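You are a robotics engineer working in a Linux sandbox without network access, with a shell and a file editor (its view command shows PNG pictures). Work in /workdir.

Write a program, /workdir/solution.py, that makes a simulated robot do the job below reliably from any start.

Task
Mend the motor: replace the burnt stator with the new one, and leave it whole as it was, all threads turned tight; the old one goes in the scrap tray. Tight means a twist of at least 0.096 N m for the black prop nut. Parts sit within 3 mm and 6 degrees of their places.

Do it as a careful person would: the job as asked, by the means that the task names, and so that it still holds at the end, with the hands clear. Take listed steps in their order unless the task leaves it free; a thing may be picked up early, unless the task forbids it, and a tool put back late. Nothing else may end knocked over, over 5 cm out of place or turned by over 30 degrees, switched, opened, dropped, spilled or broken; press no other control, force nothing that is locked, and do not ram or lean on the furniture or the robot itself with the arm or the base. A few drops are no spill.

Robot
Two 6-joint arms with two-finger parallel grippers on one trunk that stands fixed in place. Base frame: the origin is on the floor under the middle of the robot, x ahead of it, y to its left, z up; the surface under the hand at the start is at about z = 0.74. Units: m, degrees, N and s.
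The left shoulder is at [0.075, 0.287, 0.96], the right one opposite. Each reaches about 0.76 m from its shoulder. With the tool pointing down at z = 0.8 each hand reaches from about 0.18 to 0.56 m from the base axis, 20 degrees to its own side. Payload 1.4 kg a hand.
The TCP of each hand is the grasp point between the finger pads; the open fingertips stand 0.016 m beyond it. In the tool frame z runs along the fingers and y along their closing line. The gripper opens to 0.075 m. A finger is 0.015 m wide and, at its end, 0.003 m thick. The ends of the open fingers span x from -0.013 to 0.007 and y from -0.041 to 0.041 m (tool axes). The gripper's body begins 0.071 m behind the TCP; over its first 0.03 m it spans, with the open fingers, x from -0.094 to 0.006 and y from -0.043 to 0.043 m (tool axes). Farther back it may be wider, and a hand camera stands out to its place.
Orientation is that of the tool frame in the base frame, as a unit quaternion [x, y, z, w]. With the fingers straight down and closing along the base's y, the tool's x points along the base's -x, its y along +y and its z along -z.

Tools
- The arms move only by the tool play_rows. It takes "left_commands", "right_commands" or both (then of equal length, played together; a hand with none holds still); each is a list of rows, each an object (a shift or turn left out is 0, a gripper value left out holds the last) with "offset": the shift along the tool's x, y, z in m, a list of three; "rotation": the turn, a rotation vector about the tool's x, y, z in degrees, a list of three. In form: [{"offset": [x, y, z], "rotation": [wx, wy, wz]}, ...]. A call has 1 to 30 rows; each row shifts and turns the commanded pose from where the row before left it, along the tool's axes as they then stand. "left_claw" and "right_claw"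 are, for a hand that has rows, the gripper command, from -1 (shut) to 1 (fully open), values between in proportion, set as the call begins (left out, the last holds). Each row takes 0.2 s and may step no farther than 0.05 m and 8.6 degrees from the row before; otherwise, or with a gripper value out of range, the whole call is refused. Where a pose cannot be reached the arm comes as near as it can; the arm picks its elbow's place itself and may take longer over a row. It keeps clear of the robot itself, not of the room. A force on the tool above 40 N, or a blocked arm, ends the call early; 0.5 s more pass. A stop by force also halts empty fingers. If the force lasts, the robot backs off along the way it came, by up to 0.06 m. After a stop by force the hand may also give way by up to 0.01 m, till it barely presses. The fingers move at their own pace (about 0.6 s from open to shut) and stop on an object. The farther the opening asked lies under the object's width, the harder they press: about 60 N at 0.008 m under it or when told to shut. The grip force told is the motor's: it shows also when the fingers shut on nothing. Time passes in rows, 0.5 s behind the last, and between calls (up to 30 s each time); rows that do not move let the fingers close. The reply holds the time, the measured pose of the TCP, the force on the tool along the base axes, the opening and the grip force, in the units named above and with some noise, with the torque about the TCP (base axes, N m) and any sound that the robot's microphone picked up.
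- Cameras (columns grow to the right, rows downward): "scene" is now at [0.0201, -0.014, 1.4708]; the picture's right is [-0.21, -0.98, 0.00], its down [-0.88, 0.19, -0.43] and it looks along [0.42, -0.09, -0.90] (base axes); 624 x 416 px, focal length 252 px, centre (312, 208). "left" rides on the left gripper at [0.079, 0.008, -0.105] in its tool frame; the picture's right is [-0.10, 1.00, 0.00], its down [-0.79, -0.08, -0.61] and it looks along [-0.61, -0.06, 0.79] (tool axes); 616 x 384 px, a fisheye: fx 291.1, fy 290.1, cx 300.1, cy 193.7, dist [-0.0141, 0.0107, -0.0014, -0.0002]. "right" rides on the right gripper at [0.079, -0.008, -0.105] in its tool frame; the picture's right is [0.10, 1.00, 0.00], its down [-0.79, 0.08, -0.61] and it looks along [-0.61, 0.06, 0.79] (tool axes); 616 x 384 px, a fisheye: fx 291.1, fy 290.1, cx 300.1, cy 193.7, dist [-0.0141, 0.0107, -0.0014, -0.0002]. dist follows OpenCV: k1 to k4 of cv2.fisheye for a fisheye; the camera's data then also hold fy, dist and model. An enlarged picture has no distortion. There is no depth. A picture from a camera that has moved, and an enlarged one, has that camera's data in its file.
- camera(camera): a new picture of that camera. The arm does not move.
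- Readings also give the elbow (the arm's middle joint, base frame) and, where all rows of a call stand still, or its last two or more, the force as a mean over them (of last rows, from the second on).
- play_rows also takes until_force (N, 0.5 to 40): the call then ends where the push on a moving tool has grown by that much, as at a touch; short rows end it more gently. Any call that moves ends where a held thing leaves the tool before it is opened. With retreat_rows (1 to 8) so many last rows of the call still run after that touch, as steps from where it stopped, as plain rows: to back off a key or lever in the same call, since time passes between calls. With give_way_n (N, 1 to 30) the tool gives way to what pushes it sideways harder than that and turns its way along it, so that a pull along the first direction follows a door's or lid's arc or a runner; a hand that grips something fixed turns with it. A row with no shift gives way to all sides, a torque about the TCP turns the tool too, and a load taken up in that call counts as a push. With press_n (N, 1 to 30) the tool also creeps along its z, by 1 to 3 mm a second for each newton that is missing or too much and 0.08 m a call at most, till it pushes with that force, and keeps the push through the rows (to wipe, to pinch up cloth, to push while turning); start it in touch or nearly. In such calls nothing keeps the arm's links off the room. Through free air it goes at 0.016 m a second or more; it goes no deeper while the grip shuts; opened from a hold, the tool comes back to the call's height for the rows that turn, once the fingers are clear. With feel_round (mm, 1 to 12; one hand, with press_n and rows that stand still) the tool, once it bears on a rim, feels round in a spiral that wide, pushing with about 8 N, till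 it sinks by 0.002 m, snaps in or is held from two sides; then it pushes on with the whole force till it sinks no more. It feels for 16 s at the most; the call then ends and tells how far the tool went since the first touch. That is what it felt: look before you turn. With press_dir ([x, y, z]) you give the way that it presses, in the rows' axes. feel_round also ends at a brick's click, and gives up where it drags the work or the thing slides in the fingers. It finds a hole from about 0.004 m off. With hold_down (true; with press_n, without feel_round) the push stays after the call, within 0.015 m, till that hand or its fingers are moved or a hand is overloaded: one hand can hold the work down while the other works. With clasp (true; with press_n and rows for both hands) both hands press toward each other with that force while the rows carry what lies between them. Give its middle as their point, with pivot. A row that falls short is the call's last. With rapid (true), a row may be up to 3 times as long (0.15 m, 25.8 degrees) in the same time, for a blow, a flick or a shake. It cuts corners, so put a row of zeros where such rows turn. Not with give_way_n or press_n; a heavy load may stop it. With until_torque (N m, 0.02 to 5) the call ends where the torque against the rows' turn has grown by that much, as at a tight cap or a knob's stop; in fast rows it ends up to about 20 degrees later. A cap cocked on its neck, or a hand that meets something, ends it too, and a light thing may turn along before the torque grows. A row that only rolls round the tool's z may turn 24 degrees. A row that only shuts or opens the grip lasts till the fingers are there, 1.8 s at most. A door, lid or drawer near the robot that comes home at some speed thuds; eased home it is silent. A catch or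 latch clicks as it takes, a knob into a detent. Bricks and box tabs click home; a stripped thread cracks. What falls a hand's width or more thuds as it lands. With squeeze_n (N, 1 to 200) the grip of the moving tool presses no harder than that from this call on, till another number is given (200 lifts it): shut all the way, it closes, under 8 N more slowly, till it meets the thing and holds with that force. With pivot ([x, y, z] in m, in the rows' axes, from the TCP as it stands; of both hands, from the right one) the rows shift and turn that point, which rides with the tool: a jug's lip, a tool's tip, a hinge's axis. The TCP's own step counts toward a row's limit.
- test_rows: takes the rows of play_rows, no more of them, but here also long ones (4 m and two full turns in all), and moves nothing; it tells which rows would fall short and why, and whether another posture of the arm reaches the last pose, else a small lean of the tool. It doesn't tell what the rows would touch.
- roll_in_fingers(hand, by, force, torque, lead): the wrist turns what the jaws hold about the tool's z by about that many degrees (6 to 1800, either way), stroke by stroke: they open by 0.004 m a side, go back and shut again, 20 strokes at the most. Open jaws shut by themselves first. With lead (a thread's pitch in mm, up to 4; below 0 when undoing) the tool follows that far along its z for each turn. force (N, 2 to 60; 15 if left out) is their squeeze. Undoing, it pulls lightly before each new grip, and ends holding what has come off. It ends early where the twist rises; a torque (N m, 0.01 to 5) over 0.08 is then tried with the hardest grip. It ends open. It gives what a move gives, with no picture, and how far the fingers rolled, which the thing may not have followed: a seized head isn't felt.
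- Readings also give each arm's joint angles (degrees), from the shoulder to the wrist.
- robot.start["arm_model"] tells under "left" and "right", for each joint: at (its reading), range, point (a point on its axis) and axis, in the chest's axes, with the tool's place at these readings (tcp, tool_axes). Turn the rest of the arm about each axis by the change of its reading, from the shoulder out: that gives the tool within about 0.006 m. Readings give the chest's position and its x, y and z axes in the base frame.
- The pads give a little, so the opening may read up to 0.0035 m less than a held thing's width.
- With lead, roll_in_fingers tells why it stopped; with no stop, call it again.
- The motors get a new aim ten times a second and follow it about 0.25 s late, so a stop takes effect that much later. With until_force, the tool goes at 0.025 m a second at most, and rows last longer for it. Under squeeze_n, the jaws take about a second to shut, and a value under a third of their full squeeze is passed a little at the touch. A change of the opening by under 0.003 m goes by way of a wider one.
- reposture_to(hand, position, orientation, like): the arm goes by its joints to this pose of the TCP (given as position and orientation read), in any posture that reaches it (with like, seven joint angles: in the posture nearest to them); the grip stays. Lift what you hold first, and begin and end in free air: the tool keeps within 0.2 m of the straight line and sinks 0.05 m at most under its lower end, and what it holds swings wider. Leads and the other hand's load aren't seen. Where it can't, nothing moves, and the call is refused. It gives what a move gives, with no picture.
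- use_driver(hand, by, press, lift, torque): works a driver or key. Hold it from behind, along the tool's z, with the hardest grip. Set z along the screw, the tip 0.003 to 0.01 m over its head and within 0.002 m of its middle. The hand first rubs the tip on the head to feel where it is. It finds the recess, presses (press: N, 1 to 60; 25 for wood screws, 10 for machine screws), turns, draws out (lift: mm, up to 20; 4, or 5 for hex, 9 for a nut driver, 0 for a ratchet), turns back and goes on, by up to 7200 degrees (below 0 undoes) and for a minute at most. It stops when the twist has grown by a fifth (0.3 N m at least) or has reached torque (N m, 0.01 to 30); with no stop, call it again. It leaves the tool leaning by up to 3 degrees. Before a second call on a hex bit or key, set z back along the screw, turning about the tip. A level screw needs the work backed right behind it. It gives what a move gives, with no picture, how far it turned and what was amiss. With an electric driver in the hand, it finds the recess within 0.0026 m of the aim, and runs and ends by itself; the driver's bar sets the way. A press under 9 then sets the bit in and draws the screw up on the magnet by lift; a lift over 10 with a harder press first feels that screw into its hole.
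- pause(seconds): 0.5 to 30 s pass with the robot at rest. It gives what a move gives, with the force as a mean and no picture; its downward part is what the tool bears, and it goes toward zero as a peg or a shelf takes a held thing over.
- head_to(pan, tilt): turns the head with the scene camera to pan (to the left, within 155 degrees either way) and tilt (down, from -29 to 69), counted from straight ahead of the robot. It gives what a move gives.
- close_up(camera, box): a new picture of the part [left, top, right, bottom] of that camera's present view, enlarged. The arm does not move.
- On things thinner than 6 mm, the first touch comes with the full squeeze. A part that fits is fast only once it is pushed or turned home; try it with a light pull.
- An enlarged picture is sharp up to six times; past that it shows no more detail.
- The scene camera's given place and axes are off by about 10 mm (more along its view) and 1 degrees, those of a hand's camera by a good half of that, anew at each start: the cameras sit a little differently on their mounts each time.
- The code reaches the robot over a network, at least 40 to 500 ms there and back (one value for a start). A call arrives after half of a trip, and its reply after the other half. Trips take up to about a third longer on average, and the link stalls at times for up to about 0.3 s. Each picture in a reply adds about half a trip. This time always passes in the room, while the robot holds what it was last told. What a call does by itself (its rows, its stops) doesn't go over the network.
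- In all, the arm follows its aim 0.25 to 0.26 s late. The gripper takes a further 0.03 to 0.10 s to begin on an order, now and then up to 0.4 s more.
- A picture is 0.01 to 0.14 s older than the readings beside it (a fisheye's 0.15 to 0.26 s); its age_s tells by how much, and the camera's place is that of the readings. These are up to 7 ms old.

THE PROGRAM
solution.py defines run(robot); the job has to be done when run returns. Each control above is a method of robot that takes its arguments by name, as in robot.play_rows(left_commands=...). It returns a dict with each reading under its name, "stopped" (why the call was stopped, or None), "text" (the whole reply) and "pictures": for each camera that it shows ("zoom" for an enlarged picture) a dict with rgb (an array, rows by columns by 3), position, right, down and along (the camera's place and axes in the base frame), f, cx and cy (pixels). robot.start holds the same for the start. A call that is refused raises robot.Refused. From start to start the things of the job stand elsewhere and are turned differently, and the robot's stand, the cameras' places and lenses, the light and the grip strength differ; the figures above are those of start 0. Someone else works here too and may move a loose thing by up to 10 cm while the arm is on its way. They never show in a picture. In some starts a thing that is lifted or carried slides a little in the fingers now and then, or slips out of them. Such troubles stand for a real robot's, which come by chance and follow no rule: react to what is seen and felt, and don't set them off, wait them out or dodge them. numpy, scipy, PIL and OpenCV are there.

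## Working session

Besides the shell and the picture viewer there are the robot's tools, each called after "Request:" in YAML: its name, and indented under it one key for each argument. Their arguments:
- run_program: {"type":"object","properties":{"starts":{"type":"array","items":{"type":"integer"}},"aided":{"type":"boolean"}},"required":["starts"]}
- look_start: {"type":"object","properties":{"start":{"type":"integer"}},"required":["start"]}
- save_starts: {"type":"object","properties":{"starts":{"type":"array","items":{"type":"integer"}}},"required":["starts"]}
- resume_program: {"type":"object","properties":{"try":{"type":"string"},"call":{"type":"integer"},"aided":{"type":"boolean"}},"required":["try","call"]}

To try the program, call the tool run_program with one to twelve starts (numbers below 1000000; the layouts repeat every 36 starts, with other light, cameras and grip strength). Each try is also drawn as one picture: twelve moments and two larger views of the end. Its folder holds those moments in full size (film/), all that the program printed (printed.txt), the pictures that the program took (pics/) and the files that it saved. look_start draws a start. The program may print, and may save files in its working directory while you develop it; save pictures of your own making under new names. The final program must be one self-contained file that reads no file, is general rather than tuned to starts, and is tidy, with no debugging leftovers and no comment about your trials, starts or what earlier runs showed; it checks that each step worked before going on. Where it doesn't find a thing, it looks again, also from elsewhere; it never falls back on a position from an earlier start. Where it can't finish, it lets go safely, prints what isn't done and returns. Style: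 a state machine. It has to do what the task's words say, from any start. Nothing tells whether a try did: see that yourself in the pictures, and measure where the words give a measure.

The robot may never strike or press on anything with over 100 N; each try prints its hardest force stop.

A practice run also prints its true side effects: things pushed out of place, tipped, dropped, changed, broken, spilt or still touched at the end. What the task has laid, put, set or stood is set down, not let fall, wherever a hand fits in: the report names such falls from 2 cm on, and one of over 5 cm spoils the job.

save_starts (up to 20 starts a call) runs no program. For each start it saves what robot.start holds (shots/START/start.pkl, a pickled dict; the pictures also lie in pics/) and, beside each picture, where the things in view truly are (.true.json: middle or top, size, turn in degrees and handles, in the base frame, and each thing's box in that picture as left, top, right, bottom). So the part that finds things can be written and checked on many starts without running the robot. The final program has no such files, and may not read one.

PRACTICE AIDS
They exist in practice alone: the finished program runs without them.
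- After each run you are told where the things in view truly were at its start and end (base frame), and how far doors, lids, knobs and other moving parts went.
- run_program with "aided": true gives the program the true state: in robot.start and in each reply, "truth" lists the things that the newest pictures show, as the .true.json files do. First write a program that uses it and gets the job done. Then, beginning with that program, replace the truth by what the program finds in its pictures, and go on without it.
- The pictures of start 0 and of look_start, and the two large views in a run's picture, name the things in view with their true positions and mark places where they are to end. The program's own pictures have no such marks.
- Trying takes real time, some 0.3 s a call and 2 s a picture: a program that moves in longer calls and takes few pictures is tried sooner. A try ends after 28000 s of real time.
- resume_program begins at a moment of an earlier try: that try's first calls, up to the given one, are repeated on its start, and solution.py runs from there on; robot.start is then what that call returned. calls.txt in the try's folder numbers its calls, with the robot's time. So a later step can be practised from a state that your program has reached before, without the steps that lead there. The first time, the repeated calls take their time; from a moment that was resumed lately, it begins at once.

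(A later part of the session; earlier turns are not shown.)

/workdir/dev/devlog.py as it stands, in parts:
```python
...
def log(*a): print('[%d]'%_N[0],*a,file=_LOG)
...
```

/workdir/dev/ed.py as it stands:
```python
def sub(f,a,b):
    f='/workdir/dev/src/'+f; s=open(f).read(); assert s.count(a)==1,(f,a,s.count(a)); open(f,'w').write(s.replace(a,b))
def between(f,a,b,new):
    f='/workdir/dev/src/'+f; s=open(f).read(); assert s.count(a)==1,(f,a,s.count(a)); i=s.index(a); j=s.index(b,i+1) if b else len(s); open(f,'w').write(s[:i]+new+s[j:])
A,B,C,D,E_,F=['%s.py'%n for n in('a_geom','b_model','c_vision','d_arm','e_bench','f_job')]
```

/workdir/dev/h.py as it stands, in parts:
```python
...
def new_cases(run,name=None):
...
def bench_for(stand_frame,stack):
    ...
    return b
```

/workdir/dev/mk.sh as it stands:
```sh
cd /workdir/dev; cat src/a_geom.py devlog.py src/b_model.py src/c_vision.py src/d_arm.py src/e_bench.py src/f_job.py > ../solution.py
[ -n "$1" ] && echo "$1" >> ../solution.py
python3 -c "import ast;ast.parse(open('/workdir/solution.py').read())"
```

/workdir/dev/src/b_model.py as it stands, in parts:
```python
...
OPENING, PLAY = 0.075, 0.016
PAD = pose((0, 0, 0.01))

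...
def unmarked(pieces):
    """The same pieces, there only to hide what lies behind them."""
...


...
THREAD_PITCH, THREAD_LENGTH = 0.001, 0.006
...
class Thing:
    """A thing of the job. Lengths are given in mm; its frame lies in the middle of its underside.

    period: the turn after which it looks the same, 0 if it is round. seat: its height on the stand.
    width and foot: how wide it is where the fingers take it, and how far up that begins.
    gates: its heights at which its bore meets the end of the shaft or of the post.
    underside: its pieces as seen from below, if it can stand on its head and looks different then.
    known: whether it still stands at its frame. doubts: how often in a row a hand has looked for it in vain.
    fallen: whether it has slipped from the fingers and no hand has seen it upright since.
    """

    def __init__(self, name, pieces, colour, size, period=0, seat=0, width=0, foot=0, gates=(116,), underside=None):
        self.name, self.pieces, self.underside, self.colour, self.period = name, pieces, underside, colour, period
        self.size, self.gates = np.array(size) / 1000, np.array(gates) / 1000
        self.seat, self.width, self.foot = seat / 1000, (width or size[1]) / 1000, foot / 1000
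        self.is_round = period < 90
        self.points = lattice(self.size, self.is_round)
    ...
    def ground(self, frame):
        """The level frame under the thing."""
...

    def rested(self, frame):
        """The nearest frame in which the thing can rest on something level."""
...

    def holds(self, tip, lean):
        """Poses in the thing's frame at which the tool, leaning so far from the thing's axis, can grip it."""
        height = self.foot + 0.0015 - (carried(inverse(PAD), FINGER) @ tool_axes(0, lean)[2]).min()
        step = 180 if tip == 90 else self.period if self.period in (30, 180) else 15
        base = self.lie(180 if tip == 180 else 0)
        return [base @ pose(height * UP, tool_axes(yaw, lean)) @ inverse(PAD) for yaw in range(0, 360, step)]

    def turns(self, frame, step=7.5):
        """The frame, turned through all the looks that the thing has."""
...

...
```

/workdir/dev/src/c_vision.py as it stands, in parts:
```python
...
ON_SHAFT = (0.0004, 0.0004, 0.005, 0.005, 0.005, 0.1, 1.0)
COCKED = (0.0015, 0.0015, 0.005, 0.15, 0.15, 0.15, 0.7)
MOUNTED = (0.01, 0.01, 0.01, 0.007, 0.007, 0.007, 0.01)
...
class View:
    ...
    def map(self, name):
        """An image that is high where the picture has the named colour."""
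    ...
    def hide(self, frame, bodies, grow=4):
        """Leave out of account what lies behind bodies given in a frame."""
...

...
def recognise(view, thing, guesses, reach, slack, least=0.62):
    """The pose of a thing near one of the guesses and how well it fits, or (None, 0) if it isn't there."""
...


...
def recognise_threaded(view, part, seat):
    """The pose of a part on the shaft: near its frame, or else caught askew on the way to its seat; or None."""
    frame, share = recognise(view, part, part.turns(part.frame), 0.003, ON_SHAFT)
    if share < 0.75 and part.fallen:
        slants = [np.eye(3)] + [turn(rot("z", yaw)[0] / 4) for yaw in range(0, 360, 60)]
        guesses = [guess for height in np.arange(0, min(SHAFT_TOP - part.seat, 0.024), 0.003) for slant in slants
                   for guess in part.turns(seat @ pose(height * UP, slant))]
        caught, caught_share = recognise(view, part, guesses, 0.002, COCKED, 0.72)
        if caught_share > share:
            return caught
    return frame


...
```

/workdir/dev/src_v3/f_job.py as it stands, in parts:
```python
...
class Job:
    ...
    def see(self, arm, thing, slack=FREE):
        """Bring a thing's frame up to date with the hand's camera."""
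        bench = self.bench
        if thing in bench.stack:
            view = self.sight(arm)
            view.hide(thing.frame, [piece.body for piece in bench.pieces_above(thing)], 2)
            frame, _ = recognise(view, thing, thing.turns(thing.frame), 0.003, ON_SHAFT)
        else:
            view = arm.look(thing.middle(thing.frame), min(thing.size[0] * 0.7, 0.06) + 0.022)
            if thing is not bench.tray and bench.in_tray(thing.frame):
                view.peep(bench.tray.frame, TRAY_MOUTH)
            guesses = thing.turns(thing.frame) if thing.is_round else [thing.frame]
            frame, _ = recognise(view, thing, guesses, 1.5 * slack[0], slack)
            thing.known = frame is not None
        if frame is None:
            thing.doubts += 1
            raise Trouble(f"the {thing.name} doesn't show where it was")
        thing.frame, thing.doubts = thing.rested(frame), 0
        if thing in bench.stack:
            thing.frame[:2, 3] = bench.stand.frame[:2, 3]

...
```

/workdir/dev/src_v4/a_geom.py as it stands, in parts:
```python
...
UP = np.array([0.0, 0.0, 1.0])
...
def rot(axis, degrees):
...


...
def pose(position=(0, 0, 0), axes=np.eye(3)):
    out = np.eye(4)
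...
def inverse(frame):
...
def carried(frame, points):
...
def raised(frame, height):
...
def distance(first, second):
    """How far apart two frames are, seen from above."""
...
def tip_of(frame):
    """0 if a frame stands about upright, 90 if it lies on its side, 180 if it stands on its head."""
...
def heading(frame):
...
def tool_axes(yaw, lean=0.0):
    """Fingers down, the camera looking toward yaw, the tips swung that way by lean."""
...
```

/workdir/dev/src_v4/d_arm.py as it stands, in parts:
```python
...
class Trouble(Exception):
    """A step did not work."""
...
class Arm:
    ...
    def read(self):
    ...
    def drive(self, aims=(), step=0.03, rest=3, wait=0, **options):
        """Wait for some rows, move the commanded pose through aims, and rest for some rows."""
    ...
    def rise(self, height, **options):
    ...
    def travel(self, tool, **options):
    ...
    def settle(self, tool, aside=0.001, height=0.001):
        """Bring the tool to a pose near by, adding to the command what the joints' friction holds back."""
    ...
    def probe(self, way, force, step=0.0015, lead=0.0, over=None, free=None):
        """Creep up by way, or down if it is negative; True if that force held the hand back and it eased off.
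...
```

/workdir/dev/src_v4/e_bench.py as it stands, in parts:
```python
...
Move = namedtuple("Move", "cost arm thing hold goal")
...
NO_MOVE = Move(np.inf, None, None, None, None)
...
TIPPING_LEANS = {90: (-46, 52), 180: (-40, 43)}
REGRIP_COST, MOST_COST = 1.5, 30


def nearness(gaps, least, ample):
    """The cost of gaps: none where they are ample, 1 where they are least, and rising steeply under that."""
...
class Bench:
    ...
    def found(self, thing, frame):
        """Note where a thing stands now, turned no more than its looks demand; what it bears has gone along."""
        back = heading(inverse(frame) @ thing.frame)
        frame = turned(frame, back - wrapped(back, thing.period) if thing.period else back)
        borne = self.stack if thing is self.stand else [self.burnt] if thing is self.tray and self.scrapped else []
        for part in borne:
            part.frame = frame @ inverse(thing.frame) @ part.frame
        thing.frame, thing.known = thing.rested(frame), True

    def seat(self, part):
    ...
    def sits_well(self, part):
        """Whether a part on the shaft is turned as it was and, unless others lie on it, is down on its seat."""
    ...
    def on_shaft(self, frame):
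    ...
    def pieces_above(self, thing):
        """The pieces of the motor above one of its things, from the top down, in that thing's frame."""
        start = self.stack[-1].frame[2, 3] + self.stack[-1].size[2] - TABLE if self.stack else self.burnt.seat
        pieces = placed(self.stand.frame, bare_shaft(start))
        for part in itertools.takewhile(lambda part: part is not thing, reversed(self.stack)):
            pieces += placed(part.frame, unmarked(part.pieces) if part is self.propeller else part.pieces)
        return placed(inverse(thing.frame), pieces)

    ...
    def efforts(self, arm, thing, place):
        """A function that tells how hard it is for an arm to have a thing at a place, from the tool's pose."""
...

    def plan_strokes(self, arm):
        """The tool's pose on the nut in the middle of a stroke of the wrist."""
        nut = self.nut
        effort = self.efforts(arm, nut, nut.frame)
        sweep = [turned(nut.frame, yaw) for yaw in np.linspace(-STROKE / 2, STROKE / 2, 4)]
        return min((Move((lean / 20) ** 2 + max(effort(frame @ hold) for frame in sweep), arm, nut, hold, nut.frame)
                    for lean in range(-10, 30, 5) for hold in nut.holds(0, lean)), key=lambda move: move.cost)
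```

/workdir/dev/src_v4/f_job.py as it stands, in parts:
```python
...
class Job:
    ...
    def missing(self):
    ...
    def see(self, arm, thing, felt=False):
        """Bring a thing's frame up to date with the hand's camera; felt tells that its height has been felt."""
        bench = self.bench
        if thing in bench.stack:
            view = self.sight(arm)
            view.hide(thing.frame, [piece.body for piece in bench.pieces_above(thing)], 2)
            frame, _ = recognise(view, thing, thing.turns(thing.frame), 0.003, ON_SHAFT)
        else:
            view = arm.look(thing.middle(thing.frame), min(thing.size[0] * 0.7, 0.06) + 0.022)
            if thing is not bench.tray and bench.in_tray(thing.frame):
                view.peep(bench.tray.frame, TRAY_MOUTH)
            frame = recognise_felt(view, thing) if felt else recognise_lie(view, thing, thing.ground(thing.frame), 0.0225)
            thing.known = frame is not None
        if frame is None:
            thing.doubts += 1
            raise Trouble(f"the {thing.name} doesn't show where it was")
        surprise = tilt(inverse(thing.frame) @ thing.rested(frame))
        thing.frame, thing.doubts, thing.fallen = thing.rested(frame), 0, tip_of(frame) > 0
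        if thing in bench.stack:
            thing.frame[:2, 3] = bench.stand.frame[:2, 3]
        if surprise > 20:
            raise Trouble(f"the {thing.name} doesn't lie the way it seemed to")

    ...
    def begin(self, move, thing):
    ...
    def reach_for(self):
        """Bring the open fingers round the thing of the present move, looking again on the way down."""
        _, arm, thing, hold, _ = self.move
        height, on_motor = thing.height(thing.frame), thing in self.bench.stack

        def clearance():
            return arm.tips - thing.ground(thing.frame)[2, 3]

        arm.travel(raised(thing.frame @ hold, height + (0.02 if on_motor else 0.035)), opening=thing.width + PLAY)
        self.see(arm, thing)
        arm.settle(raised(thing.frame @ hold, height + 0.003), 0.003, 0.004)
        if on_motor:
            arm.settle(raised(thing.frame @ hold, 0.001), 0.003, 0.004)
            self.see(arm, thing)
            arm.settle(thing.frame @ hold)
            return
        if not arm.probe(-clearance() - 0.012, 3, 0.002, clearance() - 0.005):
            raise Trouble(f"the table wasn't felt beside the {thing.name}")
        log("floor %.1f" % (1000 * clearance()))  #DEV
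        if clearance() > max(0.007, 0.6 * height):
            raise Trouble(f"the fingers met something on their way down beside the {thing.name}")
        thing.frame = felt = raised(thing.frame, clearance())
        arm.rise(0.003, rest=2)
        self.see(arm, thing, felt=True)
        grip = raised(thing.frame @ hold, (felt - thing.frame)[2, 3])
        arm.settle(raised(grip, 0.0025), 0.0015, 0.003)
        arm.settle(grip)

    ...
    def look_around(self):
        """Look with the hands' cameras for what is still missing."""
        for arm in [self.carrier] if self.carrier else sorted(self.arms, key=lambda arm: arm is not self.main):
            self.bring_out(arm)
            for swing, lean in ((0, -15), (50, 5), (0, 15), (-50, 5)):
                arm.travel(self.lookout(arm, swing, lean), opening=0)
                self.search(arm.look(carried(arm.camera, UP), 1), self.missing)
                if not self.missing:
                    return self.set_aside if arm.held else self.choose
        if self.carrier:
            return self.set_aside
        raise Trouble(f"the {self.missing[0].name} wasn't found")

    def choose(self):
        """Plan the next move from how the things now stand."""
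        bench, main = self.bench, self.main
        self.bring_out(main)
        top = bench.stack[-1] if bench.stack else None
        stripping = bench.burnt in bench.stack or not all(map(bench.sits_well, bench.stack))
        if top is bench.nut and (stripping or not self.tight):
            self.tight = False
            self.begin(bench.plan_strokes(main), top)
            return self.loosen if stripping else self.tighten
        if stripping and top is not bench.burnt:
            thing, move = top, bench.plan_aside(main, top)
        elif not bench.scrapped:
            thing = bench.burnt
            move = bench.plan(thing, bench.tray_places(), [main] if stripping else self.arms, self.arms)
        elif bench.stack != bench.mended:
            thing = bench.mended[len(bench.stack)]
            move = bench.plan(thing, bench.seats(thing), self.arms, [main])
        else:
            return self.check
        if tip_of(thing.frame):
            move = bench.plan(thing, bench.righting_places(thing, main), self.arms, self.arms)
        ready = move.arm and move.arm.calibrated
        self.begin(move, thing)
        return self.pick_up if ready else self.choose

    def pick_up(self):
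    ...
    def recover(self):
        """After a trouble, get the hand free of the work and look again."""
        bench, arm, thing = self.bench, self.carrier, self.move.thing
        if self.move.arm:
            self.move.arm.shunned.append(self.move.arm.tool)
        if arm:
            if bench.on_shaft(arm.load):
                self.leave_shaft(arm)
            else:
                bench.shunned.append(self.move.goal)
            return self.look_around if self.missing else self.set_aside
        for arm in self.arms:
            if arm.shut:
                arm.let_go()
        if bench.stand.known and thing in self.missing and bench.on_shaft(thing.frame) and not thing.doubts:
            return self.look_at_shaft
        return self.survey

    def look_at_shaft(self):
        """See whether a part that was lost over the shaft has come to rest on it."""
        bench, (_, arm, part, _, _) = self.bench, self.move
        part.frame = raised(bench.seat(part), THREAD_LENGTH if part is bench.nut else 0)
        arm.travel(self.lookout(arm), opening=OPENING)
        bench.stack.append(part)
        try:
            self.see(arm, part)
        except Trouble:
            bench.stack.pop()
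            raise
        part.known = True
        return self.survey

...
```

View /tmp/m.png

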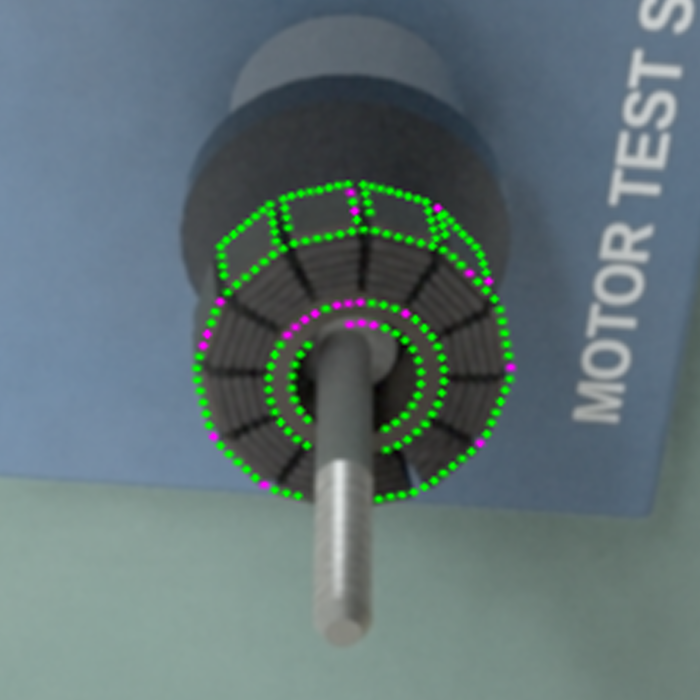

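```bash
cd /workdir/dev; cat > b2.py <<'E'
from h import *
from multiprocessing import Pool
cv2.setNumThreads(1)
S.show=lambda *a:None; S.dev_case=lambda *a:None
def one(run):
    out=[]; seen={}
    L=open('/workdir/runs/%s/log.txt'%run).read()
    stack_calls={int(a) for a in re.findall(r'\[(\d+)\] recognise',L)}
    for n,name,mk,g,reach,slack,frame in new_cases(run,'sight'):
        key=tuple(s[0] for s in slack)
        if len(key)>=6 or key in seen or n not in stack_calls and key: continue
        seen[key]=1
        b=bench_for(g[0],slack)
        for part in ([b.mended[len(key)]] if key else [b.new,b.burnt]):
            v=mk(); v.camera=g[0]@inverse(frame)@v.camera
            part.frame=raised(b.seat(part),THREAD_LENGTH if part is b.nut else 0); part.fallen=True; b.stack.append(part)
            v.hide(part.frame,[p.body for p in b.pieces_above(part)],2)
            Q=[]; S.log=lambda *a:Q.append(a[2]+' %.0f %s'%(a[5][2],a[6].split()[-1]))
            f=recognise_threaded(v,part,b.seat(part)); b.stack.pop()
            out.append('%s %s %d %s %s'%(part.name,run,n,Q,'FOUND' if f is not None else ''))
    return out
if __name__=='__main__':
    print('\n'.join(sorted(sum(Pool(2).map(one,[os.path.basename(d) for a in sys.argv[1:] for d in sorted(glob.glob('/workdir/runs/'+a))]),[]))))
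E
time ./py b2.py '038_*'
```

```text
bell 038_start105 262 ['q0.28 c0.90 -3 0.0', 'q0.35 c0.92 -3 12.0'] 
bell 038_start26 264 ['q0.24 c0.78 -4 0.0', 'q0.32 c0.73 0 16.4'] 
bell 038_start26 358 ['q0.33 c0.74 -1 0.0', 'q0.36 c0.76 -1 14.3'] 
bell 038_start35 264 ['q0.30 c0.94 -5 0.1', 'q0.35 c0.90 -3 14.9'] 
bell 038_start74 272 ['q0.29 c0.89 -2 0.0', 'q0.34 c0.87 -0 14.1'] 
bell 038_start74 401 ['q0.31 c0.66 -3 0.0', 'q0.35 c0.61 1 11.2'] 
bell 038_start78 270 ['q0.29 c0.99 -5 0.1', 'q0.37 c0.96 -0 12.9'] 
bell 038_start78 430 ['q0.37 c0.76 -6 0.0', 'q0.38 c0.73 -3 12.3'] 
bell 038_start80 278 ['q0.29 c0.98 -5 0.0', 'q0.33 c0.98 -3 15.3'] 
bell 038_start80 415 ['q0.33 c0.67 -4 0.0', 'q0.30 c0.59 -0 17.8'] 
bell 038_start82 255 ['q0.29 c0.89 -4 0.0', 'q0.32 c0.80 1 15.6'] 
bell 038_start82 379 ['q0.34 c0.77 -7 0.1', 'q0.35 c0.79 0 14.5'] 
bell 038_start84 278 ['q0.26 c0.76 -4 0.0', 'q0.29 c0.69 -0 19.0'] 
bell 038_start84 403 ['q0.31 c0.72 -4 0.1', 'q0.33 c0.72 -5 12.8'] 
bell 038_start97 257 ['q0.41 c0.98 -10 0.0', 'q0.38 c0.99 17 14.5'] 
bell 038_start97 347 ['q0.33 c0.82 -5 0.1', 'q0.42 c0.82 -5 11.9'] 
burnt stator 038_start105 300 ['q0.21 c0.78 -4 0.0', 'q0.28 c0.69 1 15.9'] 
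burnt stator 038_start26 318 ['q0.32 c0.97 -8 0.0', 'q0.38 c0.97 -4 11.6'] 
burnt stator 038_start35 306 ['q0.97 c0.98 -0 0.0'] FOUND
burnt stator 038_start74 304 ['q0.19 c0.72 -5 0.0', 'q0.25 c0.69 -3 9.6'] 
burnt stator 038_start78 340 ['q0.28 c0.63 -4 0.0', 'q0.39 c0.19 11 21.8'] 
burnt stator 038_start80 314 ['q0.24 c0.86 -5 0.0', 'q0.26 c0.79 -1 8.4'] 
burnt stator 038_start82 342 ['q0.20 c0.93 -8 0.0', 'q0.49 c0.93 7 22.7'] 
burnt stator 038_start84 368 ['q0.15 c0.90 -6 0.0', 'q0.23 c0.88 -5 13.9'] 
burnt stator 038_start97 310 ['q0.27 c0.78 -8 0.0', 'q0.50 c0.82 2 9.7'] 
collar 038_start105 201 ['q0.45 c0.00 -4 0.0', 'q0.53 c0.00 -3 10.9'] 
collar 038_start26 198 ['q0.51 c0.00 -4 0.0', 'q0.61 c0.00 -3 10.6'] 
collar 038_start26 451 ['q0.59 c0.00 -4 0.0', 'q0.62 c0.00 -4 12.8'] 
collar 038_start35 202 ['q0.49 c0.00 -4 0.0', 'q0.55 c0.00 -3 11.9'] 
collar 038_start74 202 ['q0.43 c0.00 -4 0.0', 'q0.60 c0.00 -1 18.8'] 
collar 038_start74 491 ['q0.41 c0.00 -4 0.0', 'q0.59 c0.00 0 25.8'] 
collar 038_start78 203 ['q0.53 c0.00 -4 0.0', 'q0.61 c0.00 -4 11.5'] 
collar 038_start78 524 ['q0.52 c0.00 -3 0.0', 'q0.62 c0.00 -2 9.5'] 
collar 038_start80 215 ['q0.42 c0.00 -4 0.0', 'q0.58 c0.00 -4 13.3'] 
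collar 038_start80 509 ['q0.48 c0.00 -4 0.0', 'q0.64 c0.00 -3 12.3'] 
collar 038_start82 195 ['q0.38 c0.00 -4 0.0', 'q0.56 c0.00 -3 10.2'] 
collar 038_start82 466 ['q0.45 c0.00 -4 0.0', 'q0.59 c0.00 -3 10.8'] 
collar 038_start84 212 ['q0.48 c0.00 -6 0.0', 'q0.61 c0.00 -1 20.0'] 
collar 038_start84 491 ['q0.50 c0.00 -5 0.0', 'q0.65 c0.00 -4 11.4'] 
collar 038_start97 192 ['q0.49 c0.00 -4 0.0', 'q0.67 c0.00 -2 21.3'] 
collar 038_start97 430 ['q0.54 c0.00 -4 0.0', 'q0.66 c0.00 -4 11.9'] 
new stator 038_start105 300 ['q0.20 c0.00 -4 0.0', 'q0.24 c0.00 -2 11.7'] 
new stator 038_start26 318 ['q0.16 c0.00 -7 0.0', 'q0.16 c0.00 -6 5.6'] 
new stator 038_start35 306 ['q0.80 c0.00 -0 0.0', 'q0.82 c0.00 -0 0.9'] 
new stator 038_start74 304 ['q0.22 c0.00 -5 0.0', 'q0.19 c0.00 -1 15.0'] 
new stator 038_start78 340 ['q0.31 c0.00 -4 0.0', 'q0.47 c0.00 10 25.3'] 
new stator 038_start80 314 ['q0.18 c0.00 3 0.0', 'q0.43 c0.00 10 17.1'] 
new stator 038_start82 342 ['q0.10 c0.00 -6 0.0', 'q0.15 c0.00 -2 11.4'] 
new stator 038_start84 368 ['q0.07 c0.00 2 0.0', 'q0.19 c0.00 12 24.0'] 
new stator 038_start97 310 ['q0.21 c0.00 -6 0.0', 'q0.22 c0.00 -5 10.1'] 
prop nut 038_start105 171 ['q0.27 c0.42 -5 0.0', 'q0.39 c0.40 -1 17.5'] 
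prop nut 038_start26 166 ['q0.29 c0.80 -3 0.0', 'q0.45 c0.80 -3 14.7'] 
prop nut 038_start26 497 ['q0.34 c0.81 -4 0.0', 'q0.47 c0.82 -6 14.9'] 
prop nut 038_start35 168 ['q0.32 c0.30 -3 0.0', 'q0.44 c0.28 -1 18.1'] 
prop nut 038_start74 169 ['q0.25 c0.12 -4 0.0', 'q0.49 c0.16 -2 18.0'] 
prop nut 038_start74 537 ['q0.48 c0.43 -9 0.0', 'q0.52 c0.38 -5 12.9'] 
prop nut 038_start78 169 ['q0.32 c0.38 -6 0.0', 'q0.47 c0.39 -7 10.5'] 
prop nut 038_start78 566 ['q0.33 c0.59 -6 0.0', 'q0.48 c0.63 -7 8.9'] 
prop nut 038_start80 184 ['q0.27 c0.58 -5 0.0', 'q0.42 c0.55 -4 10.3'] 
prop nut 038_start80 548 ['q0.31 c0.68 -5 0.0', 'q0.48 c0.64 -6 8.2'] 
prop nut 038_start82 165 ['q0.28 c0.17 -7 0.0', 'q0.37 c0.26 -5 11.8'] 
prop nut 038_start82 512 ['q0.10 c0.30 1 0.0', 'q0.26 c0.21 2 12.0'] 
prop nut 038_start84 181 ['q0.38 c0.24 -6 0.0', 'q0.55 c0.38 -7 8.7'] 
prop nut 038_start84 529 ['q0.19 c0.21 -1 0.0', 'q0.41 c0.23 -1 8.8'] 
prop nut 038_start97 161 ['q0.34 c0.11 -3 0.0', 'q0.50 c0.29 -5 11.1'] 
prop nut 038_start97 476 ['q0.37 c0.35 -5 0.0', 'q0.54 c0.51 -6 12.6'] 
propeller 038_start105 232 ['q0.20 c0.51 6 0.0', 'q0.24 c0.49 -0 13.2'] 
propeller 038_start26 230 ['q0.18 c0.80 -4 0.0', 'q0.22 c0.54 8 8.1'] 
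propeller 038_start26 404 ['q0.24 c0.79 -5 0.0', 'q0.30 c0.81 4 15.7'] 
propeller 038_start35 234 ['q0.19 c0.54 6 0.0', 'q0.20 c0.55 2 15.4'] 
propeller 038_start74 235 ['q0.23 c0.55 -3 0.0', 'q0.23 c0.46 10 17.1'] 
propeller 038_start74 446 ['q0.23 c0.68 -7 0.1', 'q0.24 c0.37 6 8.4'] 
propeller 038_start78 235 ['q0.22 c0.47 2 0.0', 'q0.23 c0.37 4 15.3'] 
propeller 038_start78 474 ['q0.21 c0.45 -3 0.0', 'q0.23 c0.35 3 15.1'] 
propeller 038_start80 246 ['q0.16 c0.48 5 0.0', 'q0.20 c0.52 13 1.4'] 
propeller 038_start80 459 ['q0.24 c0.53 -4 0.0', 'q0.20 c0.49 2 15.3'] 
propeller 038_start82 224 ['q0.15 c0.37 -2 0.0', 'q0.21 c0.52 8 14.9'] 
propeller 038_start82 419 ['q0.19 c0.39 7 0.0', 'q0.21 c0.49 10 16.0'] 
propeller 038_start84 243 ['q0.19 c0.58 -5 0.0', 'q0.15 c0.47 3 14.3'] 
propeller 038_start84 445 ['q0.25 c0.53 -3 0.0', 'q0.23 c0.27 2 19.4'] 
propeller 038_start97 223 ['q0.23 c0.50 -3 0.0', 'q0.23 c0.52 6 9.9'] 
propeller 038_start97 387 ['q0.26 c0.47 -4 0.0', 'q0.27 c0.53 16 9.7'] 
spinner 038_start105 41 ['q0.31 c0.00 -7 0.0', 'q0.54 c0.00 -1 22.7'] 
spinner 038_start26 39 ['q0.25 c0.00 -6 0.0', 'q0.62 c0.00 -4 23.9'] 
spinner 038_start26 542 ['q0.23 c0.01 -3 0.0', 'q0.39 c0.01 -0 15.0'] 
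spinner 038_start35 38 ['q0.36 c0.00 -8 0.0', 'q0.48 c0.00 -3 23.8'] 
spinner 038_start74 39 ['q0.34 c0.00 -8 0.0', 'q0.54 c0.00 -2 24.8'] 
spinner 038_start74 584 ['q0.31 c0.00 -5 0.0', 'q0.45 c0.00 -2 16.2'] 
spinner 038_start78 43 ['q0.25 c0.00 -6 0.0', 'q0.52 c0.00 -3 24.5'] 
spinner 038_start80 39 ['q0.27 c0.00 -7 0.0', 'q0.54 c0.00 -2 23.3'] 
spinner 038_start80 592 ['q0.32 c0.00 -3 0.0', 'q0.56 c0.00 1 21.0'] 
spinner 038_start82 41 ['q0.25 c0.00 -8 0.0', 'q0.52 c0.00 -2 23.1'] 
spinner 038_start82 556 ['q0.28 c0.00 -0 0.0', 'q0.47 c0.00 0 18.1'] 
spinner 038_start84 44 ['q0.30 c0.00 -6 0.0', 'q0.59 c0.00 -3 24.8'] 
spinner 038_start84 574 ['q0.24 c0.00 -4 0.0', 'q0.58 c0.00 0 26.6'] 
spinner 038_start97 44 ['q0.24 c0.00 -4 0.0', 'q0.29 c0.00 -4 12.0'] 
spinner 038_start97 519 ['q0.46 c0.00 -3 0.0', 'q0.65 c0.00 3 21.3'] 
real	2m39.047s
user	4m52.088s
sys	0m0.495s
```

```bash
cd /workdir/dev; cat > /tmp/e.py <<'E'
from ed import *
sub(C,"    if share < 0.75 and part.fallen:","    if frame is None or share < 0.75 and part.fallen:")
sub(C,"guesses, 0.002, COCKED, 0.72)","guesses, 0.004, COCKED, 0.72)")
sub(C,"COCKED = (0.0015, 0.0015,","COCKED = (0.002, 0.002,")
sub(B,"no hand has seen it upright since.","no hand has seen it stand well since.")
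sub(E_,"unmarked(part.pieces) if part is self.propeller else part.pieces)","unmarked(part.pieces) if part is self.propeller or part.fallen else part.pieces)")
sub(E_,'''        back = heading(inverse(frame) @ thing.frame)
''','''        # How a fallen part lies shows badly from afar, so it is taken to lie as before if it is where it was.
        if tip_of(thing.frame) and not thing.doubts and distance(frame, thing.frame) < 0.04:
            frame = pose((thing.ground(frame) - thing.ground(thing.frame))[:3, 3]) @ thing.frame
        back = heading(inverse(frame) @ thing.frame)
''')
sub(F,"            frame, _ = recognise(view, thing, thing.turns(thing.frame), 0.003, ON_SHAFT)\n","            frame = recognise_threaded(view, thing, bench.seat(thing))\n")
sub(F,'''        thing.frame, thing.doubts, thing.fallen = thing.rested(frame), 0, tip_of(frame) > 0
''','''        thing.frame, thing.doubts = thing.rested(frame), 0
        thing.fallen = tip_of(frame) > 0 or thing.fallen and thing in bench.stack and not bench.sits_well(thing)
''')
sub(F,'''        self.see(arm, thing, felt=True)
        grip = raised(thing.frame @ hold, (felt - thing.frame)[2, 3])
        arm.settle(raised(grip, 0.0025), 0.0015, 0.003)
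''','''        for _ in range(3):
            self.see(arm, thing, felt=True)
            grip = raised(thing.frame @ hold, (felt - thing.frame)[2, 3])
            off = distance(grip, arm.tool)
            arm.settle(raised(grip, 0.0025), 0.0015, 0.003)
            if off < 0.004:
                break
''')
sub(F,'''        raise Trouble(f"the {self.missing[0].name} wasn't found")
''','''        for thing in self.missing:
            thing.doubts += 1
        raise Trouble(f"the {self.missing[0].name} wasn't found")
''')
sub(F,'''        if bench.stand.known and thing in self.missing and bench.on_shaft(thing.frame) and not thing.doubts:
            return self.look_at_shaft
        return self.survey
''','''        lost_near = thing in self.missing and thing.fallen and distance(thing.frame, bench.stand.frame) < 0.1
        return self.look_at_shaft if lost_near and bench.stand.known and thing.doubts % 3 == 0 else self.survey
''')
sub(F,'a part that was lost over the shaft','a part that was lost near the shaft')
sub(B,"        height = self.foot + 0.0015 - ","        height = (0 if tip else self.foot) + 0.0015 - ")
E
./py /tmp/e.py; sh mk.sh 'DEV_TROUBLES=8'; cat p2.py; cat > /tmp/mv.py <<'E'
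import glob,re,numpy as np
sh=np.array([[.075,-.287],[.075,.287]])
for f in sorted(glob.glob('/workdir/runs/*/log.txt')):
    last={}
    for l in open(f):
        m=re.match(r'\[(\d+)\] +TRUTH (.*) \[(\S+), (\S+)\] \[(\S+), (\S+)\] yaw (\S+) tilt (\S+)',l)
        if not m: continue
        n,nm=m.group(1),m.group(2); p=np.array([float(m.group(3)),float(m.group(4))]); z=float(m.group(5))
        if nm in last and last[nm][1]<.7405 and z<.7405 and np.linalg.norm(p-last[nm][0])>.02:
            print(f.split('/')[3],n,nm,last[nm][0],p,'d %.3f'%np.linalg.norm(p-last[nm][0]),'reach %.3f -> %.3f'%(np.linalg.norm(sh-last[nm][0],axis=1).min(),np.linalg.norm(sh-p,axis=1).min()))
        last[nm]=(p,z)
E
python3 /tmp/mv.py
```

```text
from h import *
import time
from multiprocessing import Pool
cv2.setNumThreads(1)
CH={int(f.split('start')[1].split('/')[0])%36:f for f in sorted(glob.glob('/workdir/runs/*/dbg/003_chart.pkl'))}
FLIP=os.environ.get('FLIP')
class R:
    Refused=KeyError
def one(k):
    r=R(); r.start=pickle.load(open('/workdir/shots/%d/start.pkl'%k,'rb')); job=Job(r); b=job.bench
    r.start['pictures']['scene']=pickle.load(open(CH[k],'rb'))[0]
    job.search(View(r.start['pictures']['scene']),job.missing); miss=[t.name for t in job.missing]
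    j=json.load(open(glob.glob('/workdir/shots/%d/pics/*scene.true.json'%k)[0])); T={t['name']:t for t in (j if isinstance(j,list) else j['things'])}
    for f in glob.glob('/workdir/shots/%d/pics/*t.true.json'%k):
        j=json.load(open(f))
        for t in (j if isinstance(j,list) else j['things']): T.setdefault(t['name'],t)
    for th,n in ((b.stand,'motor test stand'),(b.tray,'scrap tray'),(b.new,'stator')):
        t=T.get(n,dict(centre=[.369,.311],yaw=0)); th.known or b.found(th,pose((*t['centre'][:2],TABLE),rot('z',t['yaw'])))
    def chart():
        v=View(r.start['pictures']['scene']); b.chart(v); return v
    v=chart(); im=np.ascontiguousarray(r.start['pictures']['scene']['rgb']).copy()
    for q in v.pixels(carried(inverse(v.camera),b.walls[b.walls[:,2]<TABLE+.02])): cv2.circle(im,tuple(q.round().astype(int)),1,(255,0,0),-1)
    job.bring_out=lambda arm:None
    for a in job.arms: a.calibrated=True; a.aim=pose(REST_PLACES[a.side],tool_axes(-20))
    bad=[]
    def go(arm,tool,tag):
        aims=arm.way_up(arm.aim)[1:]+(arm.way_up(tool)[::-1] if tool is not None else [pose(REST_PLACES[arm.side],tool_axes(-20))])
        def play(ws,**k):
            for w in ws:
                _,m,s=arm.posture(w); st=np.linalg.norm((w-arm.aim)[:3,3]); an=angle(w,arm.aim); arm.aim=w
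                if m<0 or s<0 or st>.049 or an>8.45: bad.append('%s:m%.0f,s%.0f,st%.0f,%.1f'%(tag,m,1000*s,1000*st,an))
        arm.play=play; arm.drive(aims)
    o=[]; t0=time.time()
    for _ in range(22):
        try: st=job.choose().__name__
        except Trouble as e: o.append(str(e)); break
        if st=='check': break
        m=job.move
        def note(m): o.append('%s%s%.1f/%d'%(m.thing.name[:2] if m.thing is not b.nut else 'nu',m.arm.side[0].upper(),m.cost,round(-Rotation.from_matrix(m.hold[:3,:3]@DOWN).as_euler('ZYX',True)[1])))
        sp=min(m.arm.posture(f@m.hold)[2] for f in (m.thing.frame,m.goal))
        if m.cost>1.6 or sp<.025: note(m); o[-1]+='s%d'%(1000*sp) if sp<.03 else ''
        go(m.arm,m.thing.frame@m.hold,m.thing.name[:2])
        if st=='tighten': job.tight=True; continue
        if st=='loosen':
            b.stack.pop(); m.arm.held=b.nut; m.arm.hold=m.hold; b.nut.known=False; job.set_aside(); m=job.move; m.arm.held=None
            if m.cost>1.2: note(m)
        elif m.thing in b.stack: b.stack.pop()
        go(m.arm,m.goal@m.hold,m.thing.name[:2]); go(m.arm,None,'w')
        m.thing.frame=m.goal; m.thing.known=True
        if b.on_shaft(m.goal): b.stack.append(m.thing)
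        else: cv2.polylines(im,[cv2.convexHull(v.pixels(carried(inverse(v.camera)@m.goal,m.thing.points)).round().astype(np.int32))],True,(0,255,255),1)
        chart()
    return '%d %.0fs %s %s'%(k,time.time()-t0,' '.join(o),(bad[:3]+miss) or ''),crop(im,v,b.stand.frame[:3,3],.36,300)
if __name__=='__main__':
    res=Pool(2).map(one,[int(a) for a in sys.argv[1:]] or sorted(CH))
    for s,_ in res: print(s)
    tile([i for _,i in res],6)
026_start9 222 motor leaflet [ 0.662 -0.272] [ 0.702 -0.326] d 0.067 reach 0.587 -> 0.628
028_start36 547 orange collar [0.41  0.059] [0.321 0.033] d 0.093 reach 0.405 -> 0.354
028_start49 294 stator [0.345 0.002] [0.387 0.066] d 0.077 reach 0.393 -> 0.382
028_start69 457 motor bell [ 0.483 -0.244] [ 0.395 -0.207] d 0.095 reach 0.410 -> 0.330
030_start40 389 motor bell [ 0.251 -0.158] [ 0.255 -0.128] d 0.030 reach 0.218 -> 0.240
030_start40 507 long propeller [ 0.382 -0.108] [ 0.35  -0.198] d 0.096 reach 0.355 -> 0.289
032_start21 283 stator [ 0.325 -0.215] [ 0.362 -0.281] d 0.076 reach 0.260 -> 0.287
032_start26 281 stator [ 0.272 -0.119] [ 0.193 -0.148] d 0.084 reach 0.259 -> 0.182
032_start42 459 stator [ 0.412 -0.012] [ 0.481 -0.026] d 0.070 reach 0.435 -> 0.483
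034_start31 316 stator [ 0.256 -0.047] [ 0.189 -0.086] d 0.078 reach 0.301 -> 0.231
034_start35 328 motor bell [ 0.292 -0.376] [ 0.201 -0.345] d 0.096 reach 0.235 -> 0.139
038_start78 614 black prop nut [ 0.385 -0.07 ] [ 0.405 -0.056] d 0.024 reach 0.378 -> 0.403
038_start78 614 red spinner [ 0.403 -0.058] [ 0.421 -0.037] d 0.028 reach 0.400 -> 0.427
```

```bash
cd /workdir/dev; time ./py p2.py 33 12 6 8 26 14
```

```text
33 10s buR10.1/5 buL5.7/46s14 no way was found to move the new stator 
12 9s neL7.6/46s16 
6 10s buR4.6/5 buR2.4/35 neR1.4/25s24 
8 10s buR4.1/5 
26 7s buR2.3/25s18 
14 7s buR2.2/25s20 
real	0m33.843s
user	1m5.998s
sys	0m0.400s
```

View /tmp/m.png

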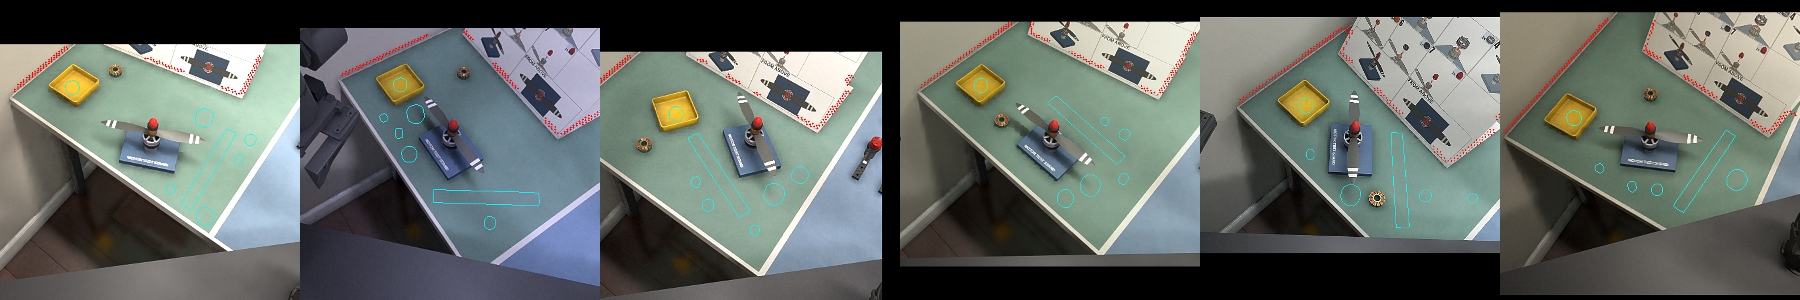

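```bash
cd /workdir/dev; cat > /tmp/e.py <<'E'
from ed import *
sub(B,"PAD = pose((0, 0, 0.01))","PAD, TIP = pose((0, 0, 0.01)), pose((0, 0, 0.016))")
sub(E_,"REGRIP_COST, MOST_COST = 1.5, 30\n","REGRIP_COST, PULL_COST, MOST_COST = 1.5, 6, 30\nFAR_OFF, PULL_STAGES, PULL_STAGE = 0.6, 3, 0.022\n")
sub(E_,'''    def plan_strokes(''','''    def plan_pull(self, arms, thing):
        """How to slide a far thing nearer with the fingertips on its top; rolled on its side, a hand reaches farthest."""
        others = np.vstack([carried(other.frame, other.points) for other in self.known if other is not thing])
        top = thing.ground(thing.frame)[:3, 3] + thing.height(thing.frame) * UP
        moves = []
        for arm in arms:
            effort = self.efforts(arm, thing, thing.frame)
            outward = np.degrees(np.arctan2(*(thing.frame - arm.shoulder)[1::-1, 3]))
            for yaw, lean, roll in itertools.product(outward + np.arange(-30, 31, 15), range(25, 56, 5), (90, -90)):
                tool = pose(top, tool_axes(yaw, lean) @ rot("z", roll)) @ inverse(TIP)
                way = rot("z", yaw) @ (-PULL_STAGES * PULL_STAGE, 0, 0)
                gap = min(np.linalg.norm((others - spot)[:, :2], axis=1).min() for spot in np.linspace(top, top + way, 7)[1:])
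                cost = effort(tool) + effort(pose(way) @ tool) + nearness(gap - thing.size[0] / 2, 0.008, 0.025)
                moves.append(Move(PULL_COST + cost + lean / 100, arm, thing, inverse(thing.frame) @ tool, pose(way) @ thing.frame))
        return min(moves, key=lambda move: move.cost)

    def plan_strokes(''')
sub(F,'''        ready = move.arm and move.arm.calibrated
        self.begin(move, thing)
        return self.pick_up if ready else self.choose
''','''        far = all(distance(arm.shoulder, thing.frame) > FAR_OFF for arm in self.arms) and thing not in bench.stack
        pull = bench.plan_pull(self.arms, thing) if far else NO_MOVE
        move, state = (pull, self.pull_near) if pull.cost < move.cost else (move, self.pick_up)
        ready = move.arm and move.arm.calibrated
        self.begin(move, thing)
        return state if ready else self.choose

    def pull_near(self):
        """Set the fingertips on top of a thing that is too far off for a good grip, and slide it nearer."""
        _, arm, thing, hold, goal = self.move
        start = thing.frame
        arm.travel(raised(start @ hold, 0.035), opening=0.001)
        for height in (0.015, 0.005):
            self.see(arm, thing)
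            arm.settle(pose((thing.frame - start)[:3, 3] + height * UP) @ start @ hold, 0.002, 0.003)
        free, way = arm.push, (goal - start)[:3, 3]
        for _ in range(PULL_STAGES):
            if not arm.probe(-0.025, 3, free=free):
                raise Trouble(f"the {thing.name} wasn't felt under the fingertips")
            arm.drive([pose(way / PULL_STAGES) @ arm.aim], step=0.004)
        arm.drive([arm.read])
        arm.rise(0.03, step=0.006)
        thing.frame = pose(way) @ thing.frame
        self.see(arm, thing)
        return self.survey
''')
E
./py /tmp/e.py; sh mk.sh "RESUME=('038_start105',337);DEV_TROUBLES=4"; grep -n "STATE" ../runs/038_start105/log.txt | sed -n '/\[33[0-9]\]/p'; sed -i "s/        if st=='tighten': job.tight=True; continue/        if st=='pull_near': o.append('PULL')\n&/" p2.py; ./py p2.py 33 12
```

```text
560:[334] STATE survey burnt stator cpu 34
564:[337] STATE choose burnt stator cpu 34
566:[337] STATE recover burnt stator cpu 34
567:[337] STATE survey burnt stator cpu 34
569:[338] STATE choose burnt stator cpu 34
571:[338] STATE recover burnt stator cpu 34
572:[338] STATE survey burnt stator cpu 34
574:[339] STATE choose burnt stator cpu 35
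576:[339] STATE recover burnt stator cpu 35
577:[339] STATE survey burnt stator cpu 35
33 14s buR10.1/5 buL5.7/46s14 neR7.5/0s24 PULL neR6.3/43s18 
12 7s neL7.2/0 PULL neL4.3/35 
```

Request:
resume_program:
  try: "038_start105"
  call: 337
  aided: true

```text
start 105: the program ran to its end; ended at 1473 s after 480 calls; force stops 0; side effects: none; picture: runs/041_start105/film.png
truly, at the start (base frame, m): motor test stand middle [0.445, -0.113, 0.798], turned -110.0 degrees; stator middle [0.7, -0.057, 0.748], turned 149.0 degrees; motor bell middle [0.445, -0.113, 0.805], turned -110.0 degrees; long propeller middle [0.445, -0.113, 0.821], turned -20.0 degrees; orange collar middle [0.445, -0.113, 0.83], turned -110.0 degrees; black prop nut middle [0.445, -0.113, 0.841], turned -110.0 degrees; red spinner middle [0.445, -0.113, 0.858], turned -110.0 degrees; burnt stator middle [0.445, -0.113, 0.794], turned -110.0 degrees; scrap top [0.66, 0.055, 0.744], turned -135.0 degrees
truly, at the end (base frame, m): motor test stand middle [0.446, -0.114, 0.798], turned -109.0 degrees; stator middle [0.446, -0.114, 0.794], turned 131.0 degrees; motor bell middle [0.446, -0.114, 0.805], turned -109.0 degrees; long propeller middle [0.446, -0.114, 0.821], turned -19.0 degrees; orange collar middle [0.446, -0.114, 0.83], turned -109.0 degrees; black prop nut middle [0.446, -0.114, 0.841], turned -13.0 degrees; red spinner middle [0.446, -0.114, 0.858], turned -109.0 degrees; burnt stator middle [0.658, 0.06, 0.752], turned -30.0 degrees; scrap top [0.66, 0.055, 0.744], turned -135.0 degrees; silver motor arm middle [0.402, -0.549, 0.76], turned -45.0 degrees; silver motor arm middle [0.358, -0.593, 0.76], turned -45.0 degrees; red motor arm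 middle [0.446, -0.505, 0.76], turned -45.0 degrees; red motor arm middle [0.314, -0.637, 0.76], turned -45.0 degrees
pull_near: the new stator doesn't show where it was
The motor is mended, and the burnt stator lies in the scrap tray.
```

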